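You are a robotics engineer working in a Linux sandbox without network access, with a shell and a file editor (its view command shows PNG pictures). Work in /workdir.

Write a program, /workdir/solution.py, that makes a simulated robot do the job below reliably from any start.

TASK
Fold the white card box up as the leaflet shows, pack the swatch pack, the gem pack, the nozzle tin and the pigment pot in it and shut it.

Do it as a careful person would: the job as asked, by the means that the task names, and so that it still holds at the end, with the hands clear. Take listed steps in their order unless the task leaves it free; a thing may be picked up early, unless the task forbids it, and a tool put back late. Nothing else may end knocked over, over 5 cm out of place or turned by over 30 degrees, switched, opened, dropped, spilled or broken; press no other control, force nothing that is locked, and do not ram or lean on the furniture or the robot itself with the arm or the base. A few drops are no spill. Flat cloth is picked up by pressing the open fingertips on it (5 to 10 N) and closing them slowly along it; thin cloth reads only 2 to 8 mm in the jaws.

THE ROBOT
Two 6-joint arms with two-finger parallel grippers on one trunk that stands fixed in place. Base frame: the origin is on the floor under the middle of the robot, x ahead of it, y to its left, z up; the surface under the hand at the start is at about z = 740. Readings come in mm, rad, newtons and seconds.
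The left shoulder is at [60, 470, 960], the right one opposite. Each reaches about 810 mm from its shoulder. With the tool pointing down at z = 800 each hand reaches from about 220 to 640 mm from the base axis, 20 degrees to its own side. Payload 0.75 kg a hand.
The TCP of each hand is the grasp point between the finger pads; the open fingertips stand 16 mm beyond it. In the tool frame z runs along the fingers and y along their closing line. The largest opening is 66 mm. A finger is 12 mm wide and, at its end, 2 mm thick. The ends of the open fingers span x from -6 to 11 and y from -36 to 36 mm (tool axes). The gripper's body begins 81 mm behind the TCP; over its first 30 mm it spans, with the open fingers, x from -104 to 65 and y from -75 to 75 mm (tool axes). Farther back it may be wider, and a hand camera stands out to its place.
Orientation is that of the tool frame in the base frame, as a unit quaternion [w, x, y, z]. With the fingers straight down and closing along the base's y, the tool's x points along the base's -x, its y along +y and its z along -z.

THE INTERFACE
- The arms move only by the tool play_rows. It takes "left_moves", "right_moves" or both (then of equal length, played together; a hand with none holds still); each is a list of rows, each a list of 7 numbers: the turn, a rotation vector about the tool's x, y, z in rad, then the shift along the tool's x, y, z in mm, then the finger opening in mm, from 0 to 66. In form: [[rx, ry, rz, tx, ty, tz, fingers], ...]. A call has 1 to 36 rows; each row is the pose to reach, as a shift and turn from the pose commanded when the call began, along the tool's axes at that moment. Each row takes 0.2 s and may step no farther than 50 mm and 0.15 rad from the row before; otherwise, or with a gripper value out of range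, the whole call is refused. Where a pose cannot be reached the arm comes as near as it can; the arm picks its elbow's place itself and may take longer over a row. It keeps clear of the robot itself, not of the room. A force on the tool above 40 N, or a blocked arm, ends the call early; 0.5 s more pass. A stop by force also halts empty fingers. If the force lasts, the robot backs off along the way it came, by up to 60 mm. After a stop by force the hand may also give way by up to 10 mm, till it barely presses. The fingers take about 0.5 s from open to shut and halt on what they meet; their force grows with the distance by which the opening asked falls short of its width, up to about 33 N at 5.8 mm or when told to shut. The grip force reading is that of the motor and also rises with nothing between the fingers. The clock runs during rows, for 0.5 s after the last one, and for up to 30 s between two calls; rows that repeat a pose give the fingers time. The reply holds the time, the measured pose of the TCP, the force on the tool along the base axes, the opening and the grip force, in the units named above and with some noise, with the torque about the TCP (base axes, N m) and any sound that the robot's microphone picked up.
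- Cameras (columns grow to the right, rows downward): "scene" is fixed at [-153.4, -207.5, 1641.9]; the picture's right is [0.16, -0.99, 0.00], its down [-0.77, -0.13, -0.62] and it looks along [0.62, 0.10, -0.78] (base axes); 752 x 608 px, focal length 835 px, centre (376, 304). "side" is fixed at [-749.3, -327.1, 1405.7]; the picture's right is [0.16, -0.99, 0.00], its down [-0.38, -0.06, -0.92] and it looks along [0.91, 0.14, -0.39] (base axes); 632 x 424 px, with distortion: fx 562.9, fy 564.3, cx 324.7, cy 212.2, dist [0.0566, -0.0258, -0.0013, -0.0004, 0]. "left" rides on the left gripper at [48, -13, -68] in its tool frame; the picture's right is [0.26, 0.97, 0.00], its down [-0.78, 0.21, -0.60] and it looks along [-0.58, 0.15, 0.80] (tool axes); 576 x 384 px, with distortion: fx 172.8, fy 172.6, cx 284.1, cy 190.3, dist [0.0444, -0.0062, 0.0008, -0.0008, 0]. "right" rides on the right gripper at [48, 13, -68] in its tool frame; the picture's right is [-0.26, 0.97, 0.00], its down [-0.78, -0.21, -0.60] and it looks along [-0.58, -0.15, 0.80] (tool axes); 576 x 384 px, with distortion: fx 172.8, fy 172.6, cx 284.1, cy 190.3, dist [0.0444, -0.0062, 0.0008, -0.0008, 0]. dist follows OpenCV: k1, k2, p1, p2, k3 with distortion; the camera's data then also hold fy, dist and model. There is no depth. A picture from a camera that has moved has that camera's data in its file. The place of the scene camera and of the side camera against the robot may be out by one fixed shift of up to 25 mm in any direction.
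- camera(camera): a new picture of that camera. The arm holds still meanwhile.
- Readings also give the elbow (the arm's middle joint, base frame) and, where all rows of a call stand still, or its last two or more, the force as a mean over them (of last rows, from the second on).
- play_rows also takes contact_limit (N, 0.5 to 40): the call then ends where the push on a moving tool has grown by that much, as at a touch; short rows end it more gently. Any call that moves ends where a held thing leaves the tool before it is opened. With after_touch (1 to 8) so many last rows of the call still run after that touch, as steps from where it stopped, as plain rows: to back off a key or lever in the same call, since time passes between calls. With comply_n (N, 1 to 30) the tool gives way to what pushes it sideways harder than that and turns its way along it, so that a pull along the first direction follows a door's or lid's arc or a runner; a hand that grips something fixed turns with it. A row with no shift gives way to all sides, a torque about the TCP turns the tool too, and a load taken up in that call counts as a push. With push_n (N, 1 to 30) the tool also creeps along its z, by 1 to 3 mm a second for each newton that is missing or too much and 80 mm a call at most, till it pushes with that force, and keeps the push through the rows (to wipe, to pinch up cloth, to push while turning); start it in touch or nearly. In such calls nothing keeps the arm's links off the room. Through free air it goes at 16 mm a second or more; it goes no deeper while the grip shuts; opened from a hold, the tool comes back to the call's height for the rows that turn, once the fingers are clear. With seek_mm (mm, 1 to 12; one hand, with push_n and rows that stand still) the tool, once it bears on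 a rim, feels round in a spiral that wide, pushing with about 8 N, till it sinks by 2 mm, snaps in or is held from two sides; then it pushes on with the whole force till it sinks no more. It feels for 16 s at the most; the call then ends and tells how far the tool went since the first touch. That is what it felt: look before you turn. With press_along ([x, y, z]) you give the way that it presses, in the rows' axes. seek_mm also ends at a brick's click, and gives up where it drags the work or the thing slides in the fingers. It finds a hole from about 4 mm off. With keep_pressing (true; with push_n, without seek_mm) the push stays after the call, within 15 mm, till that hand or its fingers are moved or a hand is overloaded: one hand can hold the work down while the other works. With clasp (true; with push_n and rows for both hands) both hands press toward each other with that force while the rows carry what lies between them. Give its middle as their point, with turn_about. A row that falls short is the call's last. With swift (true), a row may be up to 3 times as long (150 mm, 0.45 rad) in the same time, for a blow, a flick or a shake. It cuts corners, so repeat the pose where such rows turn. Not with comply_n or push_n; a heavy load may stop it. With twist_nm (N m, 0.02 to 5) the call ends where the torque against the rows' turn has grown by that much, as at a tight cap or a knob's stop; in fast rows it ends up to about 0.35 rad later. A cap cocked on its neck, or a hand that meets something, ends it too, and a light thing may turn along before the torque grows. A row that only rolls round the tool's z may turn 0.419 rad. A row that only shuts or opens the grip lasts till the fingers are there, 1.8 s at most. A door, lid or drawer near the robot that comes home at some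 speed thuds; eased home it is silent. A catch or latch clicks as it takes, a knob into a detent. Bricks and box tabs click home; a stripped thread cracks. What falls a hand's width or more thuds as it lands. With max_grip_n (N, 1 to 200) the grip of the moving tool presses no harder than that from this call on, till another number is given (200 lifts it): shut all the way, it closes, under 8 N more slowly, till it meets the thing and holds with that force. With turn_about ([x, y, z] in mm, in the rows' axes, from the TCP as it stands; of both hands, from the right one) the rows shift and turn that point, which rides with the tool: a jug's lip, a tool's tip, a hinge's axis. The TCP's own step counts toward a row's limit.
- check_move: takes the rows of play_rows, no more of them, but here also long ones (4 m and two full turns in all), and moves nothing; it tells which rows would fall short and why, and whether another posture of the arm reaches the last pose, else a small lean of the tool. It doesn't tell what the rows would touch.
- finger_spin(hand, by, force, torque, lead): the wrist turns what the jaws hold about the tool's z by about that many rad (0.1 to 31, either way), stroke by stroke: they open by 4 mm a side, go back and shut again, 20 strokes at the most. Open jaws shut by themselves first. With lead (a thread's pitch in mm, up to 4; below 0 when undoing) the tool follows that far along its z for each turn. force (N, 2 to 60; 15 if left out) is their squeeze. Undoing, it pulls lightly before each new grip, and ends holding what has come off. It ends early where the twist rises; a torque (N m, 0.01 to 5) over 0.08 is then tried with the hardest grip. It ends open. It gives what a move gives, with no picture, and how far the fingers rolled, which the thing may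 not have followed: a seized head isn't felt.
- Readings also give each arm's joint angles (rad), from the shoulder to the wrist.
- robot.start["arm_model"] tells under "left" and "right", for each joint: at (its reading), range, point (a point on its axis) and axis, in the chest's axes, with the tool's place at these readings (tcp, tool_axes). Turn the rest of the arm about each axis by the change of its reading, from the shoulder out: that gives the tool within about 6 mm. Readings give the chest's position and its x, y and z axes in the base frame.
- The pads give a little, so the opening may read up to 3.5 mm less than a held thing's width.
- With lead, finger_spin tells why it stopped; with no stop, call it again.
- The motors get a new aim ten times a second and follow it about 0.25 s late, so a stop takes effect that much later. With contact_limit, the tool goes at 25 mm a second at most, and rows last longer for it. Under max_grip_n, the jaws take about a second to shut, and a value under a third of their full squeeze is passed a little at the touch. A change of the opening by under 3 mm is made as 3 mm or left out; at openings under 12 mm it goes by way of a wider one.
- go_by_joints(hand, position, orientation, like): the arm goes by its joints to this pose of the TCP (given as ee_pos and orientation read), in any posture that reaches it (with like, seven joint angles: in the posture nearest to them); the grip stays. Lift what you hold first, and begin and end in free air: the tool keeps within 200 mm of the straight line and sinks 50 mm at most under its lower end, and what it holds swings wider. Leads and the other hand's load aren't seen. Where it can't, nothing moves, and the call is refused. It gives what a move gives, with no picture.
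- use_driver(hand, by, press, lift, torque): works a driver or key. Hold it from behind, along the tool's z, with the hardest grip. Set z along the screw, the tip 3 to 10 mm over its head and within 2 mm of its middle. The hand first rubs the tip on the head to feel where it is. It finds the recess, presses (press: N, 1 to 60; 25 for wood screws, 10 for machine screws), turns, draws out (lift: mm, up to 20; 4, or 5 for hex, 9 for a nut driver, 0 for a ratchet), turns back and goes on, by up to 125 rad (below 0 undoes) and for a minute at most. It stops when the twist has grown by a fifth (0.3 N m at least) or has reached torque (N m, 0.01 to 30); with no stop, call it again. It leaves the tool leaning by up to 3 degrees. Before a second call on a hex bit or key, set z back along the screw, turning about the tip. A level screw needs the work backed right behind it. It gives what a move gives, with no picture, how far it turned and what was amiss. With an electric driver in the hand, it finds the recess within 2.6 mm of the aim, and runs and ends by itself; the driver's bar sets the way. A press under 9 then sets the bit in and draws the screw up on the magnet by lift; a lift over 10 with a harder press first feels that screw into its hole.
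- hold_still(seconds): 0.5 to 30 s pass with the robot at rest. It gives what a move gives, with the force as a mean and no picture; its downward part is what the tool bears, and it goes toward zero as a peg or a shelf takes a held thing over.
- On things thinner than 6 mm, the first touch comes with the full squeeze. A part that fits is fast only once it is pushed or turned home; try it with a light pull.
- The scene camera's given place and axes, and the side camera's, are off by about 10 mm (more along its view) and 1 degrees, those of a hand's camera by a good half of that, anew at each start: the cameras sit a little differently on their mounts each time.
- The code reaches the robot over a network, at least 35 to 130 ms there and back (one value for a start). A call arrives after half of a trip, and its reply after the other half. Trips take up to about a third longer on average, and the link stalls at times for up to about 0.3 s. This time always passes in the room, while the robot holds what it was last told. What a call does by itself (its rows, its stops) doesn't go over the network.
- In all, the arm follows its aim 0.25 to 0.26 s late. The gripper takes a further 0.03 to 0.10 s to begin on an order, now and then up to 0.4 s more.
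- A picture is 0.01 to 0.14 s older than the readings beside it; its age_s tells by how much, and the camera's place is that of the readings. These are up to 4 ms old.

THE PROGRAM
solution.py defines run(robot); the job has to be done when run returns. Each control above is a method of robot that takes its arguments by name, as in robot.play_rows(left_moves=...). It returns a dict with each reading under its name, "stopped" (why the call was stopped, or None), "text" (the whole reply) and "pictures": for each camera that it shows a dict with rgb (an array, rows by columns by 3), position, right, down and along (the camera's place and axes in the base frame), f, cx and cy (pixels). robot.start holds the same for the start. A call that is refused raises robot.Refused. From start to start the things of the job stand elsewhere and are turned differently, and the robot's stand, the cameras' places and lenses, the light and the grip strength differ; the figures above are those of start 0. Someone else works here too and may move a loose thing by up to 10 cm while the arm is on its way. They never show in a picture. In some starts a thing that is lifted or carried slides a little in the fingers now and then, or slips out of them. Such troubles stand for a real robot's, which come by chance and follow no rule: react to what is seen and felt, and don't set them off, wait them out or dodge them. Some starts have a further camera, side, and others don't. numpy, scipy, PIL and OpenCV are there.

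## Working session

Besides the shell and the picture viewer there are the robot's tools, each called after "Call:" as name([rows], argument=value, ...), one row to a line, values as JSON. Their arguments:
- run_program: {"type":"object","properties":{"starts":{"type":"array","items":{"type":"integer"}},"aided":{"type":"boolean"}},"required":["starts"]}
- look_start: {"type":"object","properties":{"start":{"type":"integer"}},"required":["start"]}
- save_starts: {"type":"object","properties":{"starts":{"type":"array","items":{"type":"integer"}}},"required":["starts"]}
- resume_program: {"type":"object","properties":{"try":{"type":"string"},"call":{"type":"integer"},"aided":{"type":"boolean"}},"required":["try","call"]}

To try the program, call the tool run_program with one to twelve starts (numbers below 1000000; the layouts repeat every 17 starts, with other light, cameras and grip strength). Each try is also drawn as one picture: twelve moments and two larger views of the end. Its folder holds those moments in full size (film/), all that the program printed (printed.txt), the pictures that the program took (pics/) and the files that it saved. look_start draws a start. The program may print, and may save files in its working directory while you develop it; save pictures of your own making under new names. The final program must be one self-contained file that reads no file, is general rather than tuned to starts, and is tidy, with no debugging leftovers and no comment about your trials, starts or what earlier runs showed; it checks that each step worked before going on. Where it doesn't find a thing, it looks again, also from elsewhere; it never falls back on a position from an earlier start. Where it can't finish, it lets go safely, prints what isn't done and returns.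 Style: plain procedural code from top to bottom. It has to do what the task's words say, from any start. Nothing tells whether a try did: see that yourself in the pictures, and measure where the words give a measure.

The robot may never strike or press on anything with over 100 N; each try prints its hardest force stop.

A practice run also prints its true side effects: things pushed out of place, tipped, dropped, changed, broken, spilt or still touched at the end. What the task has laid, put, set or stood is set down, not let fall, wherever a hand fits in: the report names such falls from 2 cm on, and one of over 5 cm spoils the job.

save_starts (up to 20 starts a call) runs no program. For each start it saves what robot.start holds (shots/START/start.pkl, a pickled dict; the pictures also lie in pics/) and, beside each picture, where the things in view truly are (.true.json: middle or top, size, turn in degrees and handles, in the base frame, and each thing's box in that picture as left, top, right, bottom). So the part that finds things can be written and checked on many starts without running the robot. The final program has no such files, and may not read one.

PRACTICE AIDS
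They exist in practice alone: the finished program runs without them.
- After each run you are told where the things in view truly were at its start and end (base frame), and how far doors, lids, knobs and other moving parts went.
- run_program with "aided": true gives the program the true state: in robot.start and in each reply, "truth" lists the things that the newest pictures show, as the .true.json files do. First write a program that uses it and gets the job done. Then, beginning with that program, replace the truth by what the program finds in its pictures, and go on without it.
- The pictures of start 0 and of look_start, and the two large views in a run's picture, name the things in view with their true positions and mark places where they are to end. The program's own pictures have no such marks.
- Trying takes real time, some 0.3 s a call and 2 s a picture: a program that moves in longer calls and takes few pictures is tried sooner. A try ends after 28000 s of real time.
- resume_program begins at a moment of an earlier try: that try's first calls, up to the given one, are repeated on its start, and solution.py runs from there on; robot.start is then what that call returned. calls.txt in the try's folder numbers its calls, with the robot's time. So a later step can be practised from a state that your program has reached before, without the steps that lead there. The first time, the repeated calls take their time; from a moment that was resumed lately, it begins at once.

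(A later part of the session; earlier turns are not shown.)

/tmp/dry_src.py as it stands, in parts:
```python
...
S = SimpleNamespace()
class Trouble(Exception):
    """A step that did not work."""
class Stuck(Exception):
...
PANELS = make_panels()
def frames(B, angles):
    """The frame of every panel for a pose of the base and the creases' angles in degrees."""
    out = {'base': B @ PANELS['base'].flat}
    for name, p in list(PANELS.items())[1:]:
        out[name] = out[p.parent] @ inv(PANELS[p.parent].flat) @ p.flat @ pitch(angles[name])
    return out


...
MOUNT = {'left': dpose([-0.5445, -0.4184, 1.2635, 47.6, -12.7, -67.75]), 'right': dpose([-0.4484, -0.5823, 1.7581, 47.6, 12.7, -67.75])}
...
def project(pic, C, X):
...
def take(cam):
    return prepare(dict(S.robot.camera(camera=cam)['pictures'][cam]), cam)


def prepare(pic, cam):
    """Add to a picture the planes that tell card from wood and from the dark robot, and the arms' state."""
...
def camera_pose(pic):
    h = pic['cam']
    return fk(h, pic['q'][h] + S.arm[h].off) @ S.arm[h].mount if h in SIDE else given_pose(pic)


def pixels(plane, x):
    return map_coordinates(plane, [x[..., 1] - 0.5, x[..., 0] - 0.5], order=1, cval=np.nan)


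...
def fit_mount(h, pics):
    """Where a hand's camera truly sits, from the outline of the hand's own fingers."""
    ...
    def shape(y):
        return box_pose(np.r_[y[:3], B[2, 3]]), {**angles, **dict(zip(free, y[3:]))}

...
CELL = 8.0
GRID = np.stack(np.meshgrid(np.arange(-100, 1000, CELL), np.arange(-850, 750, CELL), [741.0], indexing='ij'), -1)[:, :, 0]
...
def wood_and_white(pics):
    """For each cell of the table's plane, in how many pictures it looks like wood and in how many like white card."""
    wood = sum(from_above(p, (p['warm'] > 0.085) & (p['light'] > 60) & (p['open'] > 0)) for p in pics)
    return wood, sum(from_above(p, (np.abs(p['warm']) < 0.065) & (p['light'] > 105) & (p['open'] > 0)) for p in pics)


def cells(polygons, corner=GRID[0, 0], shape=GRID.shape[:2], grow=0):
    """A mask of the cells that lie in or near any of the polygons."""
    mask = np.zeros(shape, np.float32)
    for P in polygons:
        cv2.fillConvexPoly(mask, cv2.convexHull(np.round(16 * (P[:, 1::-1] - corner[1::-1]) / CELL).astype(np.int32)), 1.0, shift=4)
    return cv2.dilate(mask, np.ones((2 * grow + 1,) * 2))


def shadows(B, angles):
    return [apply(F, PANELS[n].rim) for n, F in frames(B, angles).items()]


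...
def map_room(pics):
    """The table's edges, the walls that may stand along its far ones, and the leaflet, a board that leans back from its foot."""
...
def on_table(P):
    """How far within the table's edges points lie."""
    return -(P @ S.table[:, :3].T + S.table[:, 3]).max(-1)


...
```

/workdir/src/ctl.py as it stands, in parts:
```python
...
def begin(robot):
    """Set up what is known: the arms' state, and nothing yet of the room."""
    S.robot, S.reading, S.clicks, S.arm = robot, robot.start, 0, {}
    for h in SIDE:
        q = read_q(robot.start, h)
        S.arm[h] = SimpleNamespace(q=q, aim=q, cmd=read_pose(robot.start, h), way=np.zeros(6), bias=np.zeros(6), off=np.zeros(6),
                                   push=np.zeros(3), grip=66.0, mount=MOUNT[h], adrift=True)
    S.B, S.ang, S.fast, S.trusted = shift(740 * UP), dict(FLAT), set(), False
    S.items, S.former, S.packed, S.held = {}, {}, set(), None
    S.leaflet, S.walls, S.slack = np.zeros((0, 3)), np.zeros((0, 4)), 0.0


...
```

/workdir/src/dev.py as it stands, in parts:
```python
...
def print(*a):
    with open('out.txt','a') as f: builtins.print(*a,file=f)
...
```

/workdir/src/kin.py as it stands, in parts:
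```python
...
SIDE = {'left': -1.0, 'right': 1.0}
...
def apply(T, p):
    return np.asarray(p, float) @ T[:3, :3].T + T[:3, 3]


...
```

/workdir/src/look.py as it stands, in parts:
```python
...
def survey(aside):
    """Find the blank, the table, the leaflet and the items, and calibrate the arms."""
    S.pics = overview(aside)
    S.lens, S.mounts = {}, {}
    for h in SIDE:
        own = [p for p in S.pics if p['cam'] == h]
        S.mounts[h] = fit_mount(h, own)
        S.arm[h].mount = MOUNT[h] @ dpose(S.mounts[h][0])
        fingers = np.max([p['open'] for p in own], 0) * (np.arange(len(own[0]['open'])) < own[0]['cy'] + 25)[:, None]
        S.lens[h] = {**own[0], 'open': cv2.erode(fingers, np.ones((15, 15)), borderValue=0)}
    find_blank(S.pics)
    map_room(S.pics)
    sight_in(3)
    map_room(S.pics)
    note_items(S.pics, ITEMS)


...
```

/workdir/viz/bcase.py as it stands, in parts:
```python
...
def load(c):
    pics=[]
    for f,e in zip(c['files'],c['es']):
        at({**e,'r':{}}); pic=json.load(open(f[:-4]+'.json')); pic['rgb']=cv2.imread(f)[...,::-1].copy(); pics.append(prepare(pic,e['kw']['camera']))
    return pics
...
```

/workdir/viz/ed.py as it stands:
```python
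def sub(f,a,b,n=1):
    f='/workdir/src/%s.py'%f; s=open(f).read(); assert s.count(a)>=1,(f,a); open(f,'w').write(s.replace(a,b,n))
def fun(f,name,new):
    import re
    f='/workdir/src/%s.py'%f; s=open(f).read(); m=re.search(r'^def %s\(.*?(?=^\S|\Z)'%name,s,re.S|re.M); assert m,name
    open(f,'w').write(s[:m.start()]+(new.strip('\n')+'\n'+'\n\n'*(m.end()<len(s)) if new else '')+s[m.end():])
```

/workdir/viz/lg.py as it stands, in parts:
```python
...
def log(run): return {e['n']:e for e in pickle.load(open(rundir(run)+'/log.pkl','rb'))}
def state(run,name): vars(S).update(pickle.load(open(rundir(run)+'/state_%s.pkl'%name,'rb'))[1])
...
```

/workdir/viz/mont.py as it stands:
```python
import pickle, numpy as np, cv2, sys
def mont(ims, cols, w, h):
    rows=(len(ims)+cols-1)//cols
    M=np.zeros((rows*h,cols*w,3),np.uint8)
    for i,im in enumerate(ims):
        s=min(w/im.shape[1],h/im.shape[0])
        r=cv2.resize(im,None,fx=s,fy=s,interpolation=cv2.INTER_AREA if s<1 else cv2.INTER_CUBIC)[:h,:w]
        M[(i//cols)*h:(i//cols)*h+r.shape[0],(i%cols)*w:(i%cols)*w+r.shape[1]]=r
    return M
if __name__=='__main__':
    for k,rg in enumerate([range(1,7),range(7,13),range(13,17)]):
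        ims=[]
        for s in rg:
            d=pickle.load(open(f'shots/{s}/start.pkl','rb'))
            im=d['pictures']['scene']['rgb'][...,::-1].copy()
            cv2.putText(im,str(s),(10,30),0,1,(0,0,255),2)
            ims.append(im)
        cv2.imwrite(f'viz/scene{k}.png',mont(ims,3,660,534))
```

View /workdir/runs/091_start116/film/11_1561s.png

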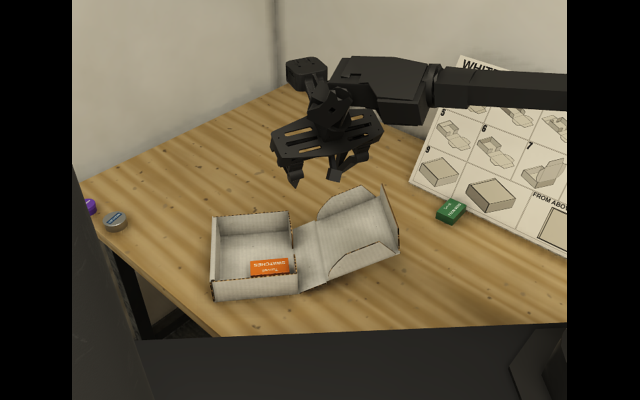

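```bash
cd /workdir; grep -H "leaflet" runs/0{7[158],91}_*/out.txt | sed 's/runs.//; s/.out.txt.*leaflet//' | awk '{s=$1; sub(/.*start/,"",s); print s%17, $0}' | sort -n | awk '{printf "%s:%s(%s) ", $1,$3,$2} END{print ""}' | sed 's/_start/s/g'; cat > viz/leaf.py <<'E'
import sys,pickle,glob
exec(open('/workdir/viz/lg.py').read().split("if __name__")[0])
run=sys.argv[1]
n,st=pickle.load(open('/workdir/runs/%s/state_1.pkl'%run,'rb')); vars(S).update(st)
wood,white=wood_and_white(S.pics)
old=S.leaflet.copy(); map_room(S.pics)
box = cells(shadows(S.B, S.ang), grow=2) > 0
ev=(on_table(GRID) > 12) * (wood < 0.5) * (white > 0.9) * ~box
im=np.dstack([np.clip(white*50,0,255),ev*200,np.clip(wood*50,0,255)]).astype('uint8')
im=cv2.resize(im,None,fx=4,fy=4,interpolation=cv2.INTER_NEAREST)
im[cv2.resize((np.abs(on_table(GRID))<4).astype('uint8'),None,fx=4,fy=4,interpolation=cv2.INTER_NEAREST)>0]=255
for P,c in((old,(0,255,255)),(S.leaflet,(255,255,0))):
  for p in P[:42]: cv2.circle(im,tuple(((p[1::-1]-GRID[0,0,1::-1])/CELL*4).astype(int).tolist()),2,c,-1)
im=im[::-1,::-1]
from mont import mont
M=mont([p['rgb'][...,::-1] for p in S.pics[:6]],2,400,267)
M=cv2.resize(M,(M.shape[1]*im.shape[0]//M.shape[0],im.shape[0]))
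cv2.imwrite('/workdir/viz/a.png',np.hstack([im,M]))
E
python3 viz/leaf.py 091_start116
```

```text
0:481,-373,739(091s119) 1:512,-269,740(071s1) 1:504,-269,740(075s35) 1:504,-269,739(078s52) 1:504,-269,739(091s120) 2:590,-28,740(075s36) 2:598,-28,739(078s53) 2:598,-36,739(091s121) 3:734,62,739(071s20) 3:734,54,739(075s37) 3:726,62,738(078s54) 3:734,62,739(091s122) 4:512,-414,740(075s38) 4:504,-422,740(078s55) 4:504,-422,740(091s123) 5:694,-59,740(071s39) 5:702,-59,740(078s56) 5:702,-59,740(091s124) 6:606,-73,741(075s40) 7:702,-129,740(075s41) 8:678,-43,740(071s8) 8:678,-35,740(075s42) 9:646,-49,739(071s26) 9:646,-49,740(075s43) 10:415,-486,740(078s44) 11:582,46,740(078s45) 11:582,46,740(091s113) 12:457,-429,741(071s12) 12:465,-429,741(075s12) 12:457,-429,739(078s46) 12:465,-429,741(091s114) 13:798,-8,741(078s47) 13:798,-8,741(091s115) 14:488,-334,740(078s48) 14:88,-182,740(091s116) 15:638,-91,741(078s49) 15:638,-91,740(091s117) 16:718,-107,739(078s50) 16:718,-107,740(091s118) 
```

View /workdir/viz/a.png

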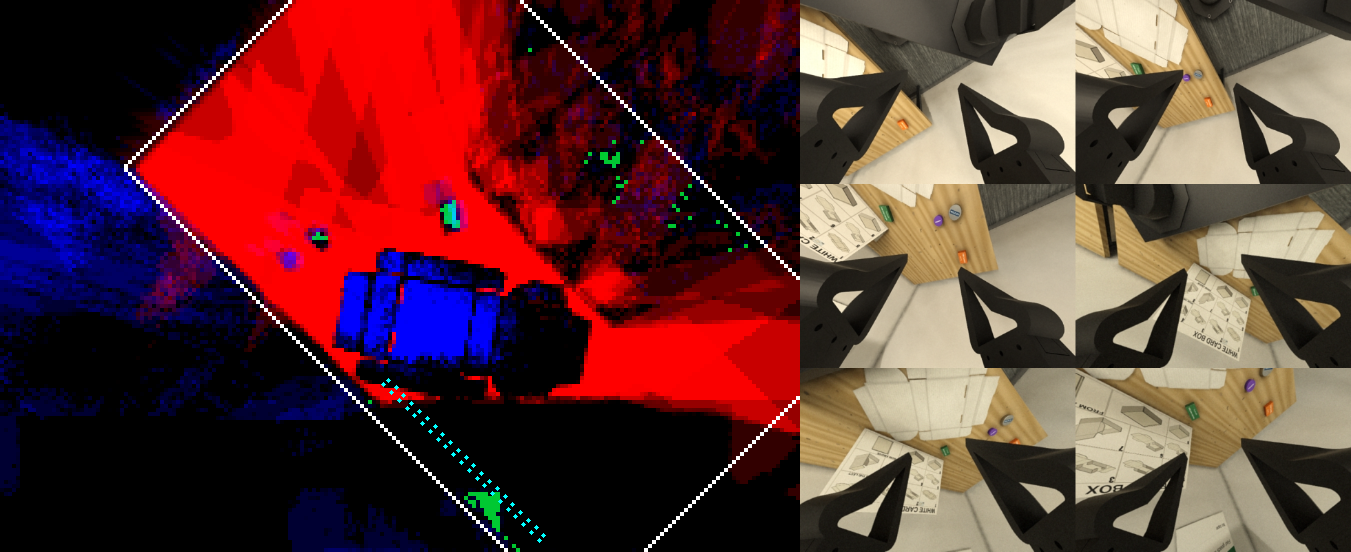

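```bash
cd /workdir; cat src/vis.py
```

```text
# ---------------------------------------------------------------- pictures

MOUNT = {'left': dpose([-0.5445, -0.4184, 1.2635, 47.6, -12.7, -67.75]), 'right': dpose([-0.4484, -0.5823, 1.7581, 47.6, 12.7, -67.75])}
MOUNT_SD = np.array([0.008, 0.008, 0.008, 4.0, 4.0, 8.0])
FINGER_EDGES = np.array([[15.94, 15.58, -19.42], [8.54, 0.27, 16.44], [-1.37, -0.1, 15.52], [-18.88, 4.57, -34.95]])


def project(pic, C, X):
    c = (np.asarray(X, float) - C[:3, 3]) @ C[:3, :3]
    z = np.maximum(c[..., 2], 1e-3)
    x, y = c[..., 0] / z, c[..., 1] / z
    if pic.get('dist') is not None:
        k1, k2, p1, p2, k3 = pic['dist']
        r2 = np.minimum(x * x + y * y, 6)
        g = 1 + r2 * (k1 + r2 * (k2 + r2 * k3))
        x, y = x * g + 2 * p1 * x * y + p2 * (r2 + 2 * x * x), y * g + p1 * (r2 + 2 * y * y) + 2 * p2 * x * y
    return np.stack([pic['f'] * x + pic['cx'], pic.get('fy', pic['f']) * y + pic['cy']], -1)


def given_pose(pic):
    u, _, v = np.linalg.svd(np.array([pic['right'], pic['down'], pic['along']]).T)
    return pose(u @ v, pic['position'])


def take(cam):
    return prepare(dict(S.robot.camera(camera=cam)['pictures'][cam]), cam)


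def prepare(pic, cam):
    """Add to a picture the planes that tell card from wood and from the dark robot, and the arms' state."""
    a = cv2.GaussianBlur(pic['rgb'].astype(np.float32), (0, 0), 0.6)
    dark = cv2.morphologyEx((a.max(2) < 90).astype(np.uint8), cv2.MORPH_OPEN, np.ones((7, 7)))
    pic.update(cam=cam, white=a[..., 2] - 0.6 * a[..., 0], open=1.0 - cv2.dilate(dark, np.ones((7, 7))), colour=a, warm=(a[..., 0] - a[..., 2]) / (a.sum(2) + 15), light=a.max(2),
               q={h: S.arm[h].q for h in SIDE}, width={h: S.reading[h + '_grip_width'] for h in SIDE})
    return pic


def camera_pose(pic):
    h = pic['cam']
    return fk(h, pic['q'][h] + S.arm[h].off) @ S.arm[h].mount if h in SIDE else given_pose(pic)


def pixels(plane, x):
    return map_coordinates(plane, [x[..., 1] - 0.5, x[..., 0] - 0.5], order=1, cval=np.nan)


def profiles(plane, x, n, reach):
    return pixels(plane, x[:, None] + np.arange(-reach - 4, reach + 4.01, 0.5)[:, None] * n[:, None])


def best_step(step, allowed, reach):
    """For each profile, the offset of the strongest allowed step (to a fraction of a pixel) and its size."""
    step = np.nan_to_num(step)
    s = np.arange(-reach, reach + 0.01, 0.5)
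    score = np.where(allowed, step, 0) * np.exp(-0.5 * (s / reach) ** 2)
    k, i = np.clip(score.argmax(1), 1, len(s) - 2), np.arange(len(step))
    a, b, c = step[i, k - 1], step[i, k], step[i, k + 1]
    return s[k] + 0.5 * np.clip(0.5 * (a - c) / (a - 2 * b + c - 1e-6), -1, 1), score[i, k]


def solve(miss, x, x0, sd, scale, rounds=3):
    """Robust least squares of the misses with a prior; gives x, its information and the misses."""
    W = np.diag(np.asarray(sd, float) ** -2.0) if np.ndim(sd) == 1 else sd
    for _ in range(rounds):
        r = miss(x)
        J = np.stack([(miss(x + d) - r) / 1e-4 for d in 1e-4 * np.eye(len(x))], 1)
        w = 1 / (1 + (r / scale) ** 2) / (2 * scale) ** 2
        H = J.T @ (J * w[:, None]) + W
        x = x - np.linalg.solve(H, J.T @ (w * r) + W @ (x - x0))
    return x, H, miss(x)


def finger_points(width):
    P, T = [], []
    parts = [np.linspace(0, 0.95, 14), np.linspace(0.3, 0.7, 3), np.linspace(0.05, 1, 16)][:1 if width < 25 else 3]
    for s in (1, -1):
        for a, b, fractions in zip(FINGER_EDGES, FINGER_EDGES[1:], parts):
            P += [(a + (b - a) * f + [0, width / 2, 0]) * [1, s, 1] for f in fractions]
            T += [unit(b - a) * [s, 1, s]] * len(fractions)
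    return np.array(P), np.array(T)


def fit_mount(h, pics):
    """Where a hand's camera truly sits, from the outline of the hand's own fingers."""
    x = np.zeros(6)
    for reach in (35, 25, 15, 8, 4, 2):
        found = []
        for pic in pics:
            P, T = finger_points(pic['width'][h])
            at = project(pic, MOUNT[h] @ dpose(x), P)
            n = unit(project(pic, MOUNT[h] @ dpose(x), P + 0.3 * T) - at)[:, ::-1] * [-1, 1]
            v = profiles(pic['light'], at, n, reach)
            off, size = best_step(v[:, 10:-6] - v[:, 6:-10], (v[:, :-16] < 85) & (v[:, 16:] > 1.8 * v[:, :-16] + 15), reach)
            ok = size > 8
            found.append((pic, P[ok], (at + off[:, None] * n)[ok], n[ok]))
        x, H, r = solve(lambda y: np.concatenate([((project(p, MOUNT[h] @ dpose(y), P) - e) * n).sum(1) for p, P, e, n in found]),
                        x, np.zeros(6), MOUNT_SD, max(reach / 5, 0.4))
    if (np.abs(r) < 0.6).sum() < 20 * len(pics):
        raise Trouble('the %s camera does not show its fingers' % h)
    return x, H
```

```bash
cd /workdir; cat > viz/cast.py <<'E'
import sys,pickle,glob
exec(open('/workdir/viz/lg.py').read().split("if __name__")[0])
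rows=[]
for f in sorted(glob.glob('/workdir/runs/0[6-9]*/state_1.pkl')):
    n,st=pickle.load(open(f,'rb')); vars(S).update(st)
    if len(S.pics)<10: continue
    P=np.concatenate([apply(F,PANELS[n].face) for n,F in frames(S.B,S.ang).items()])
    for h in SIDE:
        own=[p for p in S.pics if p['cam']==h]
        c=np.concatenate([np.stack([pixels(pl,project(p,camera_pose(p),P)) for pl in (*np.moveaxis(p['colour'],2,0),p['open'])],1) for p in own])
        c=c[(c[:,3]>0.9)&(c[:,:3].max(1)<250)&(c[:,:3].max(1)>90)]
        card=np.median(np.log(c[:,[0,2]]/c[:,1:2]),0)
        a=np.concatenate([p['colour'][::4,::4][(p['open'][::4,::4]>0)&(p['light'][::4,::4]>105)&(p['light'][::4,::4]<250)] for p in own[:3]])
        w=np.log(a[:,0]/a[:,2]); lo=w<np.percentile(w,40)
        est=np.median(np.log(a[lo][:,[0,2]]/a[lo][:,1:2]),0)
        hi=w>np.percentile(w,10)+0.25
        wood=np.median(np.log(a[hi][:,[0,2]]/a[hi][:,1:2]),0)
        rows.append((f.split('/')[-2],h[0],*card,*est,*wood,np.median(c[:,1])))
pickle.dump(rows,open('/tmp/cast.pkl','wb'))
X=np.array([r[2:] for r in rows]); print(len(X))
np.set_printoptions(precision=3,suppress=True)
for nm,v in (('card r/g',X[:,0]),('card b/g',X[:,1]),('card r/b',X[:,0]-X[:,1]),('est-card r',X[:,2]-X[:,0]),('est-card b',X[:,3]-X[:,1]),('wood-card r/b',X[:,4]-X[:,5]-X[:,0]+X[:,1]),('wood r/b',X[:,4]-X[:,5]),('light',X[:,6])): print(nm,np.percentile(v,[0,5,25,50,75,95,100]))
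for k in np.argsort(X[:,1]-X[:,0])[[0,1,2,3,4,-2,-1]]: print(rows[k][:2],X[k])
E
python3 viz/cast.py; grep -n "warm\|'white'\|'colour'\|'light'" src/{see,look,plan,task,fold,job}.py | cut -c1-230
```

```text
126
card r/g [-0.069 -0.039 -0.011  0.01   0.024  0.057  0.093]
card b/g [-0.165 -0.103 -0.076 -0.055 -0.032  0.002  0.015]
card r/b [-0.073 -0.035  0.021  0.059  0.101  0.151  0.213]
est-card r [-0.016 -0.006 -0.001  0.     0.002  0.004  0.01 ]
est-card b [-0.023 -0.01  -0.003  0.     0.003  0.01   0.038]
wood-card r/b [0.368 0.41  0.437 0.453 0.464 0.489 0.516]
wood r/b [0.343 0.398 0.458 0.515 0.562 0.625 0.729]
light [160.369 175.606 202.41  218.302 225.374 234.157 240.811]
('091_start116', 'r') [  0.048  -0.165   0.05   -0.163   0.203  -0.526 197.284]
('091_start116', 'l') [  0.061  -0.149   0.061  -0.142   0.214  -0.498 222.743]
('069_start15', 'r') [  0.069  -0.09    0.069  -0.086   0.211  -0.396 196.318]
('091_start122', 'r') [  0.056  -0.103   0.06   -0.11    0.188  -0.418 230.626]
('071_start20', 'r') [  0.049  -0.106   0.047  -0.091   0.194  -0.438 197.938]
('061_start3', 'l') [ -0.069   0.004  -0.069   0.001   0.068  -0.297 232.156]
('060_start3', 'l') [ -0.069   0.004  -0.069   0.001   0.069  -0.297 231.982]
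src/see.py:30:    v, warm, free = [profiles(pic[plane], at[k], n, reach) for plane in ('white', 'warm', 'open')]
src/see.py:32:    within, past, beyond = warm[:, 4:-12], warm[:, 11:-5], warm[:, 16:]
src/see.py:33:    warmer = (within < 0.09) & (past > within + 0.015) & (np.fmax(past, beyond) > within + 0.055 * bare[:, None])
src/see.py:34:    off, size = best_step(drop, (drop > 0.2 * v[:, 6:-10] + 3) & warmer & (free[:, 8:-8] > 0.9), reach)
src/see.py:50:        score += (e.found * np.exp(-2 * (e.off / reach) ** 2) - 0.3).sum() - 2 * (pixels(pic['warm'] * pic['open'], at) > 0.1).sum()
```

```bash
cd /workdir; python3 - <<'E'
exec(open('viz/ed.py').read())
fun('vis','take','''def take(h):
    """A picture from a hand's camera, with the arms' state."""
    pic = dict(S.robot.camera(camera=h)['pictures'][h], cam=h)
    return prepare(dict(pic, q={g: S.arm[g].q for g in SIDE}, width={g: S.reading[g + '_grip_width'] for g in SIDE}))
''')
fun('vis','prepare','''def prepare(pic):
    """Add to a picture the planes that tell card from wood and from the dark robot."""
    a = cv2.GaussianBlur(pic['rgb'].astype(np.float32), (0, 0), 0.6) * S.arm[pic['cam']].gain
    dark = cv2.morphologyEx((a.max(2) < 90).astype(np.uint8), cv2.MORPH_OPEN, np.ones((7, 7)))
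    pic.update(white=a[..., 2] - 0.6 * a[..., 0], open=1.0 - cv2.dilate(dark, np.ones((7, 7))), colour=a,
               warm=(a[..., 0] - a[..., 2]) / (a.sum(2) + 15), light=a.max(2))
    return pic


def balance(h, pics):
    """Take a camera's colour cast out of its pictures: their palest parts are to have the tint of the card."""
    lit = np.concatenate([p['rgb'][(p['open'] > 0) & (p['light'] > 105) & (p['rgb'].max(2) < 250)] for p in pics]) + 1.0
    if len(lit) < 5000:
        raise Trouble('the pictures of the %s camera are dark' % h)
    warmth = lit[:, 0] / lit[:, 2]
    pale = lit[warmth <= np.percentile(warmth, 40)]
    S.arm[h].gain = (CARD_TINT / np.median(pale / pale[:, 1:2], 0)).astype(np.float32)
    for pic in pics:
        prepare(pic)
''')
sub('vis',"FINGER_EDGES = ","CARD_TINT = np.array([1.01, 1.0, 0.95])\nFINGER_EDGES = ")
sub('ctl',"mount=MOUNT[h], adrift=True)","mount=MOUNT[h], gain=np.float32(1), adrift=True)")
sub('look',"""        own = [p for p in S.pics if p['cam'] == h]
        S.mounts[h] = fit_mount(h, own)
        S.arm""","""        own = [p for p in S.pics if p['cam'] == h]
        balance(h, own)
        S.mounts[h] = fit_mount(h, own)
        S.arm""")
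E
grep -n "given_pose\|pic\['cam'\]\|prepare(" src/*.py viz/*.py | cut -c1-170; cat viz/lg.py | head -30 | cut -c1-220; cat viz/false.py | cut -c1-250
```

```text
src/see.py:93:    return SimpleNamespace(hand=pic['cam'], q=pic['q'].get(pic['cam']), C=C0 @ dpose(x), H=H, agree=(np.abs(r) < 0.8).sum(), count=len(e.at))
src/vis.py:22:def given_pose(pic):
src/vis.py:30:    return prepare(dict(pic, q={g: S.arm[g].q for g in SIDE}, width={g: S.reading[g + '_grip_width'] for g in SIDE}))
src/vis.py:33:def prepare(pic):
src/vis.py:35:    a = cv2.GaussianBlur(pic['rgb'].astype(np.float32), (0, 0), 0.6) * S.arm[pic['cam']].gain
src/vis.py:51:        prepare(pic)
src/vis.py:55:    h = pic['cam']
src/vis.py:56:    return fk(h, pic['q'][h] + S.arm[h].off) @ S.arm[h].mount if h in SIDE else given_pose(pic)
viz/bcase.py:6:        at({**e,'r':{}}); pic=json.load(open(f[:-4]+'.json')); pic['rgb']=cv2.imread(f)[...,::-1].copy(); pics.append(prepare(pic,e['kw']['camera']))
viz/lg.py:29:    return prepare(pic,L[n]['kw']['camera'])
viz/tfind.py:16:    use+=[prepare(dict(st['pictures'][c]),c) for c in SIDE]; t=time.time()
viz/top.py:19:            p=st['pictures'][c]; uv=project(p,given_pose(p),P).astype(np.float32); im=cv2.remap(p['rgb'][...,::-1],uv[...,0],uv[...,1],1)
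viz/tsee.py:8:    return prepare(pic,e['kw']['camera'])
viz/world.py:18:    use+=[prepare(dict(st['pictures'][c]),c) for c in st['pictures']]
import sys,pickle,glob,json,re
exec(''.join(open('/workdir/src/%s.py'%n).read() for n in 'kin ctl box vis see find plan look task fold job'.split()))
sys.path.insert(0,'/workdir/viz')
np.set_printoptions(precision=1,suppress=True,linewidth=200)
def fmt(v,d=0): return ','.join('%.*f'%(d,x) for x in v)
def rundir(run): return min(glob.glob('/workdir/runs/'+run+'*'),key=len)
def log(run): return {e['n']:e for e in pickle.load(open(rundir(run)+'/log.pkl','rb'))}
def state(run,name): vars(S).update(pickle.load(open(rundir(run)+'/state_%s.pkl'%name,'rb'))[1])
def at(e):
    S.arm={h:SimpleNamespace(**a) for h,a in e['arm'].items()}; S.B,S.ang,S.items,S.fast=e['B'],dict(e['ang']),dict(e['items']),e['fast']; S.reading={**{h+'_grip_width':S.arm[h].grip for h in SIDE},**e['r']}
    for h,a in S.arm.items():
        if h+'_ee_pos' in e['r']: a.q=read_q(e['r'],h)
def trace(run,a,b,hands=None):
    L=log(run); last={}
    for n in range(a,b+1):
        if n not in L: print(n,"refused"); continue
        e=L[n]
        if e['call']=='camera': print(n,'camera',e['kw']['camera']); continue
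        at(e); Bi=inv(S.B); s='%d %s'%(n,'<'.join(x for x in e['by'][::-1] if x not in('g','<lambda>','play'))[:22])
        for h in hands or SIDE:
            p=apply(Bi@where(h),TIP); w=e['r'].get(h+'_grip_width',0); F=Bi[:3,:3]@e['r'][h+'_wrist_force']
            if h not in last or np.abs(last[h]-np.r_[p,w]).max()>0.4 or hands: s+=' |%s %s miss %s F %s w%.1f/%.0f f%.0f'%(h[0],fmt(p),fmt(p-apply(Bi@aimed(h),TIP),1),fmt(F),w,S.arm[h].grip,e['r'][h+'_finger_force'])
            last[h]=np.r_[p,w]
        print(s,e['r'].get('heard') or '')
def picture(run,n):
    L=log(run); cams=[k for k in sorted(L) if L[k]['call']=='camera']
    fs=sorted(glob.glob(rundir(run)+'/pics/*.png'),key=lambda f:int(re.search(r'(\d+)_\w+.png',f)[1]))[-len(cams):]
    f=fs[cams.index(n)]; at(L[n]); pic=json.load(open(f[:-4]+'.json')); pic['rgb']=cv2.imread(f)[...,::-1].copy()
    return prepare(pic,L[n]['kw']['camera'])
def overlay(pic,B,angles,tag='',z=2):
import sys; sys.path.insert(0,'/workdir/viz'); runs=sys.argv[1:]; sys.argv=sys.argv[:1]
from lg import *
tot=0
for d in sorted(sum([glob.glob('/workdir/runs/%s*'%r) for r in runs],[])):
    run=d.split('/')[-1]; L=log(run); truth={}; last={}; out=[]
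    for n in sorted(L):
        e=L[n]
        for k,T in e['items'].items():
            if k in last and not np.allclose(last[k],T) and k not in e['packed'] and n-1 in L and L[n-1]['call']=='camera':
                tot+=1
                # truth now: newest sighting, unless carried since
                if k in truth and truth[k][0]>carried.get(k,0):
                    err=np.linalg.norm(T[:2,3]-truth[k][1][:2])
                    if err>22: out.append('%d %s err %.0f jump %.0f by %s%s'%(n,k[:3],err,np.linalg.norm((T-last[k])[:2,3]),L[n-1]['by'][-2],' (old truth)'*(truth[k][0]<n-12)))
            elif k in last and not np.allclose(last[k],T): carried[k]=n
            elif k not in last: carried=globals().setdefault('carried',{}); carried[k]=0
            last[k]=T
        for t in e['r'].get('truth') or []:
            if t['name'] in ITEMS: truth[t['name']]=(n,np.array(t['centre']))
    if out: print(run,'; '.join(out[:7]),len(out))
print(tot)
```

```bash
cd /workdir && cat mk.sh && wc -l src/*.py && cat src/vis.py
```

```text
#!/bin/bash
cd /workdir; cat src/{kin,ctl,box,vis,see,find,plan,look,task,fold,job}.py ${1:+src/dev.py} $1 > solution.py; python3 -m py_compile solution.py
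    97 src/box.py
   187 src/ctl.py
   101 src/dev.py
     1 src/expA.py
    18 src/expB.py
   151 src/find.py
   428 src/fold.py
   101 src/job.py
   147 src/kin.py
   119 src/look.py
   248 src/plan.py
   130 src/see.py
   317 src/task.py
   116 src/vis.py
  2161 total

# ---------------------------------------------------------------- pictures

MOUNT = {'left': dpose([-0.5445, -0.4184, 1.2635, 47.6, -12.7, -67.75]), 'right': dpose([-0.4484, -0.5823, 1.7581, 47.6, 12.7, -67.75])}
MOUNT_SD = np.array([0.008, 0.008, 0.008, 4.0, 4.0, 8.0])
CARD_TINT = np.array([1.01, 1.0, 0.95])
FINGER_EDGES = np.array([[15.94, 15.58, -19.42], [8.54, 0.27, 16.44], [-1.37, -0.1, 15.52], [-18.88, 4.57, -34.95]])


def project(pic, C, X):
    c = (np.asarray(X, float) - C[:3, 3]) @ C[:3, :3]
    z = np.maximum(c[..., 2], 1e-3)
    x, y = c[..., 0] / z, c[..., 1] / z
    if pic.get('dist') is not None:
        k1, k2, p1, p2, k3 = pic['dist']
        r2 = np.minimum(x * x + y * y, 6)
        g = 1 + r2 * (k1 + r2 * (k2 + r2 * k3))
        x, y = x * g + 2 * p1 * x * y + p2 * (r2 + 2 * x * x), y * g + p1 * (r2 + 2 * y * y) + 2 * p2 * x * y
    return np.stack([pic['f'] * x + pic['cx'], pic.get('fy', pic['f']) * y + pic['cy']], -1)


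def given_pose(pic):
    u, _, v = np.linalg.svd(np.array([pic['right'], pic['down'], pic['along']]).T)
    return pose(u @ v, pic['position'])


def take(h):
    """A picture from a hand's camera, with the arms' state."""
    pic = dict(S.robot.camera(camera=h)['pictures'][h], cam=h)
    return prepare(dict(pic, q={g: S.arm[g].q for g in SIDE}, width={g: S.reading[g + '_grip_width'] for g in SIDE}))


def prepare(pic):
    """Add to a picture the planes that tell card from wood and from the dark robot."""
    a = cv2.GaussianBlur(pic['rgb'].astype(np.float32), (0, 0), 0.6) * S.arm[pic['cam']].gain
    dark = cv2.morphologyEx((a.max(2) < 90).astype(np.uint8), cv2.MORPH_OPEN, np.ones((7, 7)))
    pic.update(white=a[..., 2] - 0.6 * a[..., 0], open=1.0 - cv2.dilate(dark, np.ones((7, 7))), colour=a,
               warm=(a[..., 0] - a[..., 2]) / (a.sum(2) + 15), light=a.max(2))
    return pic


def balance(h, pics):
    """Take a camera's colour cast out of its pictures: their palest parts are to have the tint of the card."""
    lit = np.concatenate([p['rgb'][(p['open'] > 0) & (p['light'] > 105) & (p['rgb'].max(2) < 250)] for p in pics]) + 1.0
    if len(lit) < 5000:
        raise Trouble('the pictures of the %s camera are dark' % h)
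    warmth = lit[:, 0] / lit[:, 2]
    pale = lit[warmth <= np.percentile(warmth, 40)]
    S.arm[h].gain = (CARD_TINT / np.median(pale / pale[:, 1:2], 0)).astype(np.float32)
    for pic in pics:
        prepare(pic)


def camera_pose(pic):
    h = pic['cam']
    return fk(h, pic['q'][h] + S.arm[h].off) @ S.arm[h].mount if h in SIDE else given_pose(pic)


def pixels(plane, x):
    return map_coordinates(plane, [x[..., 1] - 0.5, x[..., 0] - 0.5], order=1, cval=np.nan)


def profiles(plane, x, n, reach):
    return pixels(plane, x[:, None] + np.arange(-reach - 4, reach + 4.01, 0.5)[:, None] * n[:, None])


def best_step(step, allowed, reach):
    """For each profile, the offset of the strongest allowed step (to a fraction of a pixel) and its size."""
    step = np.nan_to_num(step)
    s = np.arange(-reach, reach + 0.01, 0.5)
    score = np.where(allowed, step, 0) * np.exp(-0.5 * (s / reach) ** 2)
    k, i = np.clip(score.argmax(1), 1, len(s) - 2), np.arange(len(step))
    a, b, c = step[i, k - 1], step[i, k], step[i, k + 1]
    return s[k] + 0.5 * np.clip(0.5 * (a - c) / (a - 2 * b + c - 1e-6), -1, 1), score[i, k]


def solve(miss, x, x0, sd, scale, rounds=3):
    """Robust least squares of the misses with a prior; gives x, its information and the misses."""
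    W = np.diag(np.asarray(sd, float) ** -2.0) if np.ndim(sd) == 1 else sd
    for _ in range(rounds):
        r = miss(x)
        J = np.stack([(miss(x + d) - r) / 1e-4 for d in 1e-4 * np.eye(len(x))], 1)
        w = 1 / (1 + (r / scale) ** 2) / (2 * scale) ** 2
        H = J.T @ (J * w[:, None]) + W
        x = x - np.linalg.solve(H, J.T @ (w * r) + W @ (x - x0))
    return x, H, miss(x)


def finger_points(width):
    P, T = [], []
    parts = [np.linspace(0, 0.95, 14), np.linspace(0.3, 0.7, 3), np.linspace(0.05, 1, 16)][:1 if width < 25 else 3]
    for s in (1, -1):
        for a, b, fractions in zip(FINGER_EDGES, FINGER_EDGES[1:], parts):
            P += [(a + (b - a) * f + [0, width / 2, 0]) * [1, s, 1] for f in fractions]
            T += [unit(b - a) * [s, 1, s]] * len(fractions)
    return np.array(P), np.array(T)


def fit_mount(h, pics):
    """Where a hand's camera truly sits, from the outline of the hand's own fingers."""
    x = np.zeros(6)
    for reach in (35, 25, 15, 8, 4, 2):
        found = []
        for pic in pics:
            P, T = finger_points(pic['width'][h])
            at = project(pic, MOUNT[h] @ dpose(x), P)
            n = unit(project(pic, MOUNT[h] @ dpose(x), P + 0.3 * T) - at)[:, ::-1] * [-1, 1]
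            v = profiles(pic['light'], at, n, reach)
            off, size = best_step(v[:, 10:-6] - v[:, 6:-10], (v[:, :-16] < 85) & (v[:, 16:] > 1.8 * v[:, :-16] + 15), reach)
            ok = size > 8
            found.append((pic, P[ok], (at + off[:, None] * n)[ok], n[ok]))
        x, H, r = solve(lambda y: np.concatenate([((project(p, MOUNT[h] @ dpose(y), P) - e) * n).sum(1) for p, P, e, n in found]),
                        x, np.zeros(6), MOUNT_SD, max(reach / 5, 0.4))
    if (np.abs(r) < 0.6).sum() < 20 * len(pics):
        raise Trouble('the %s camera does not show its fingers' % h)
    return x, H
```

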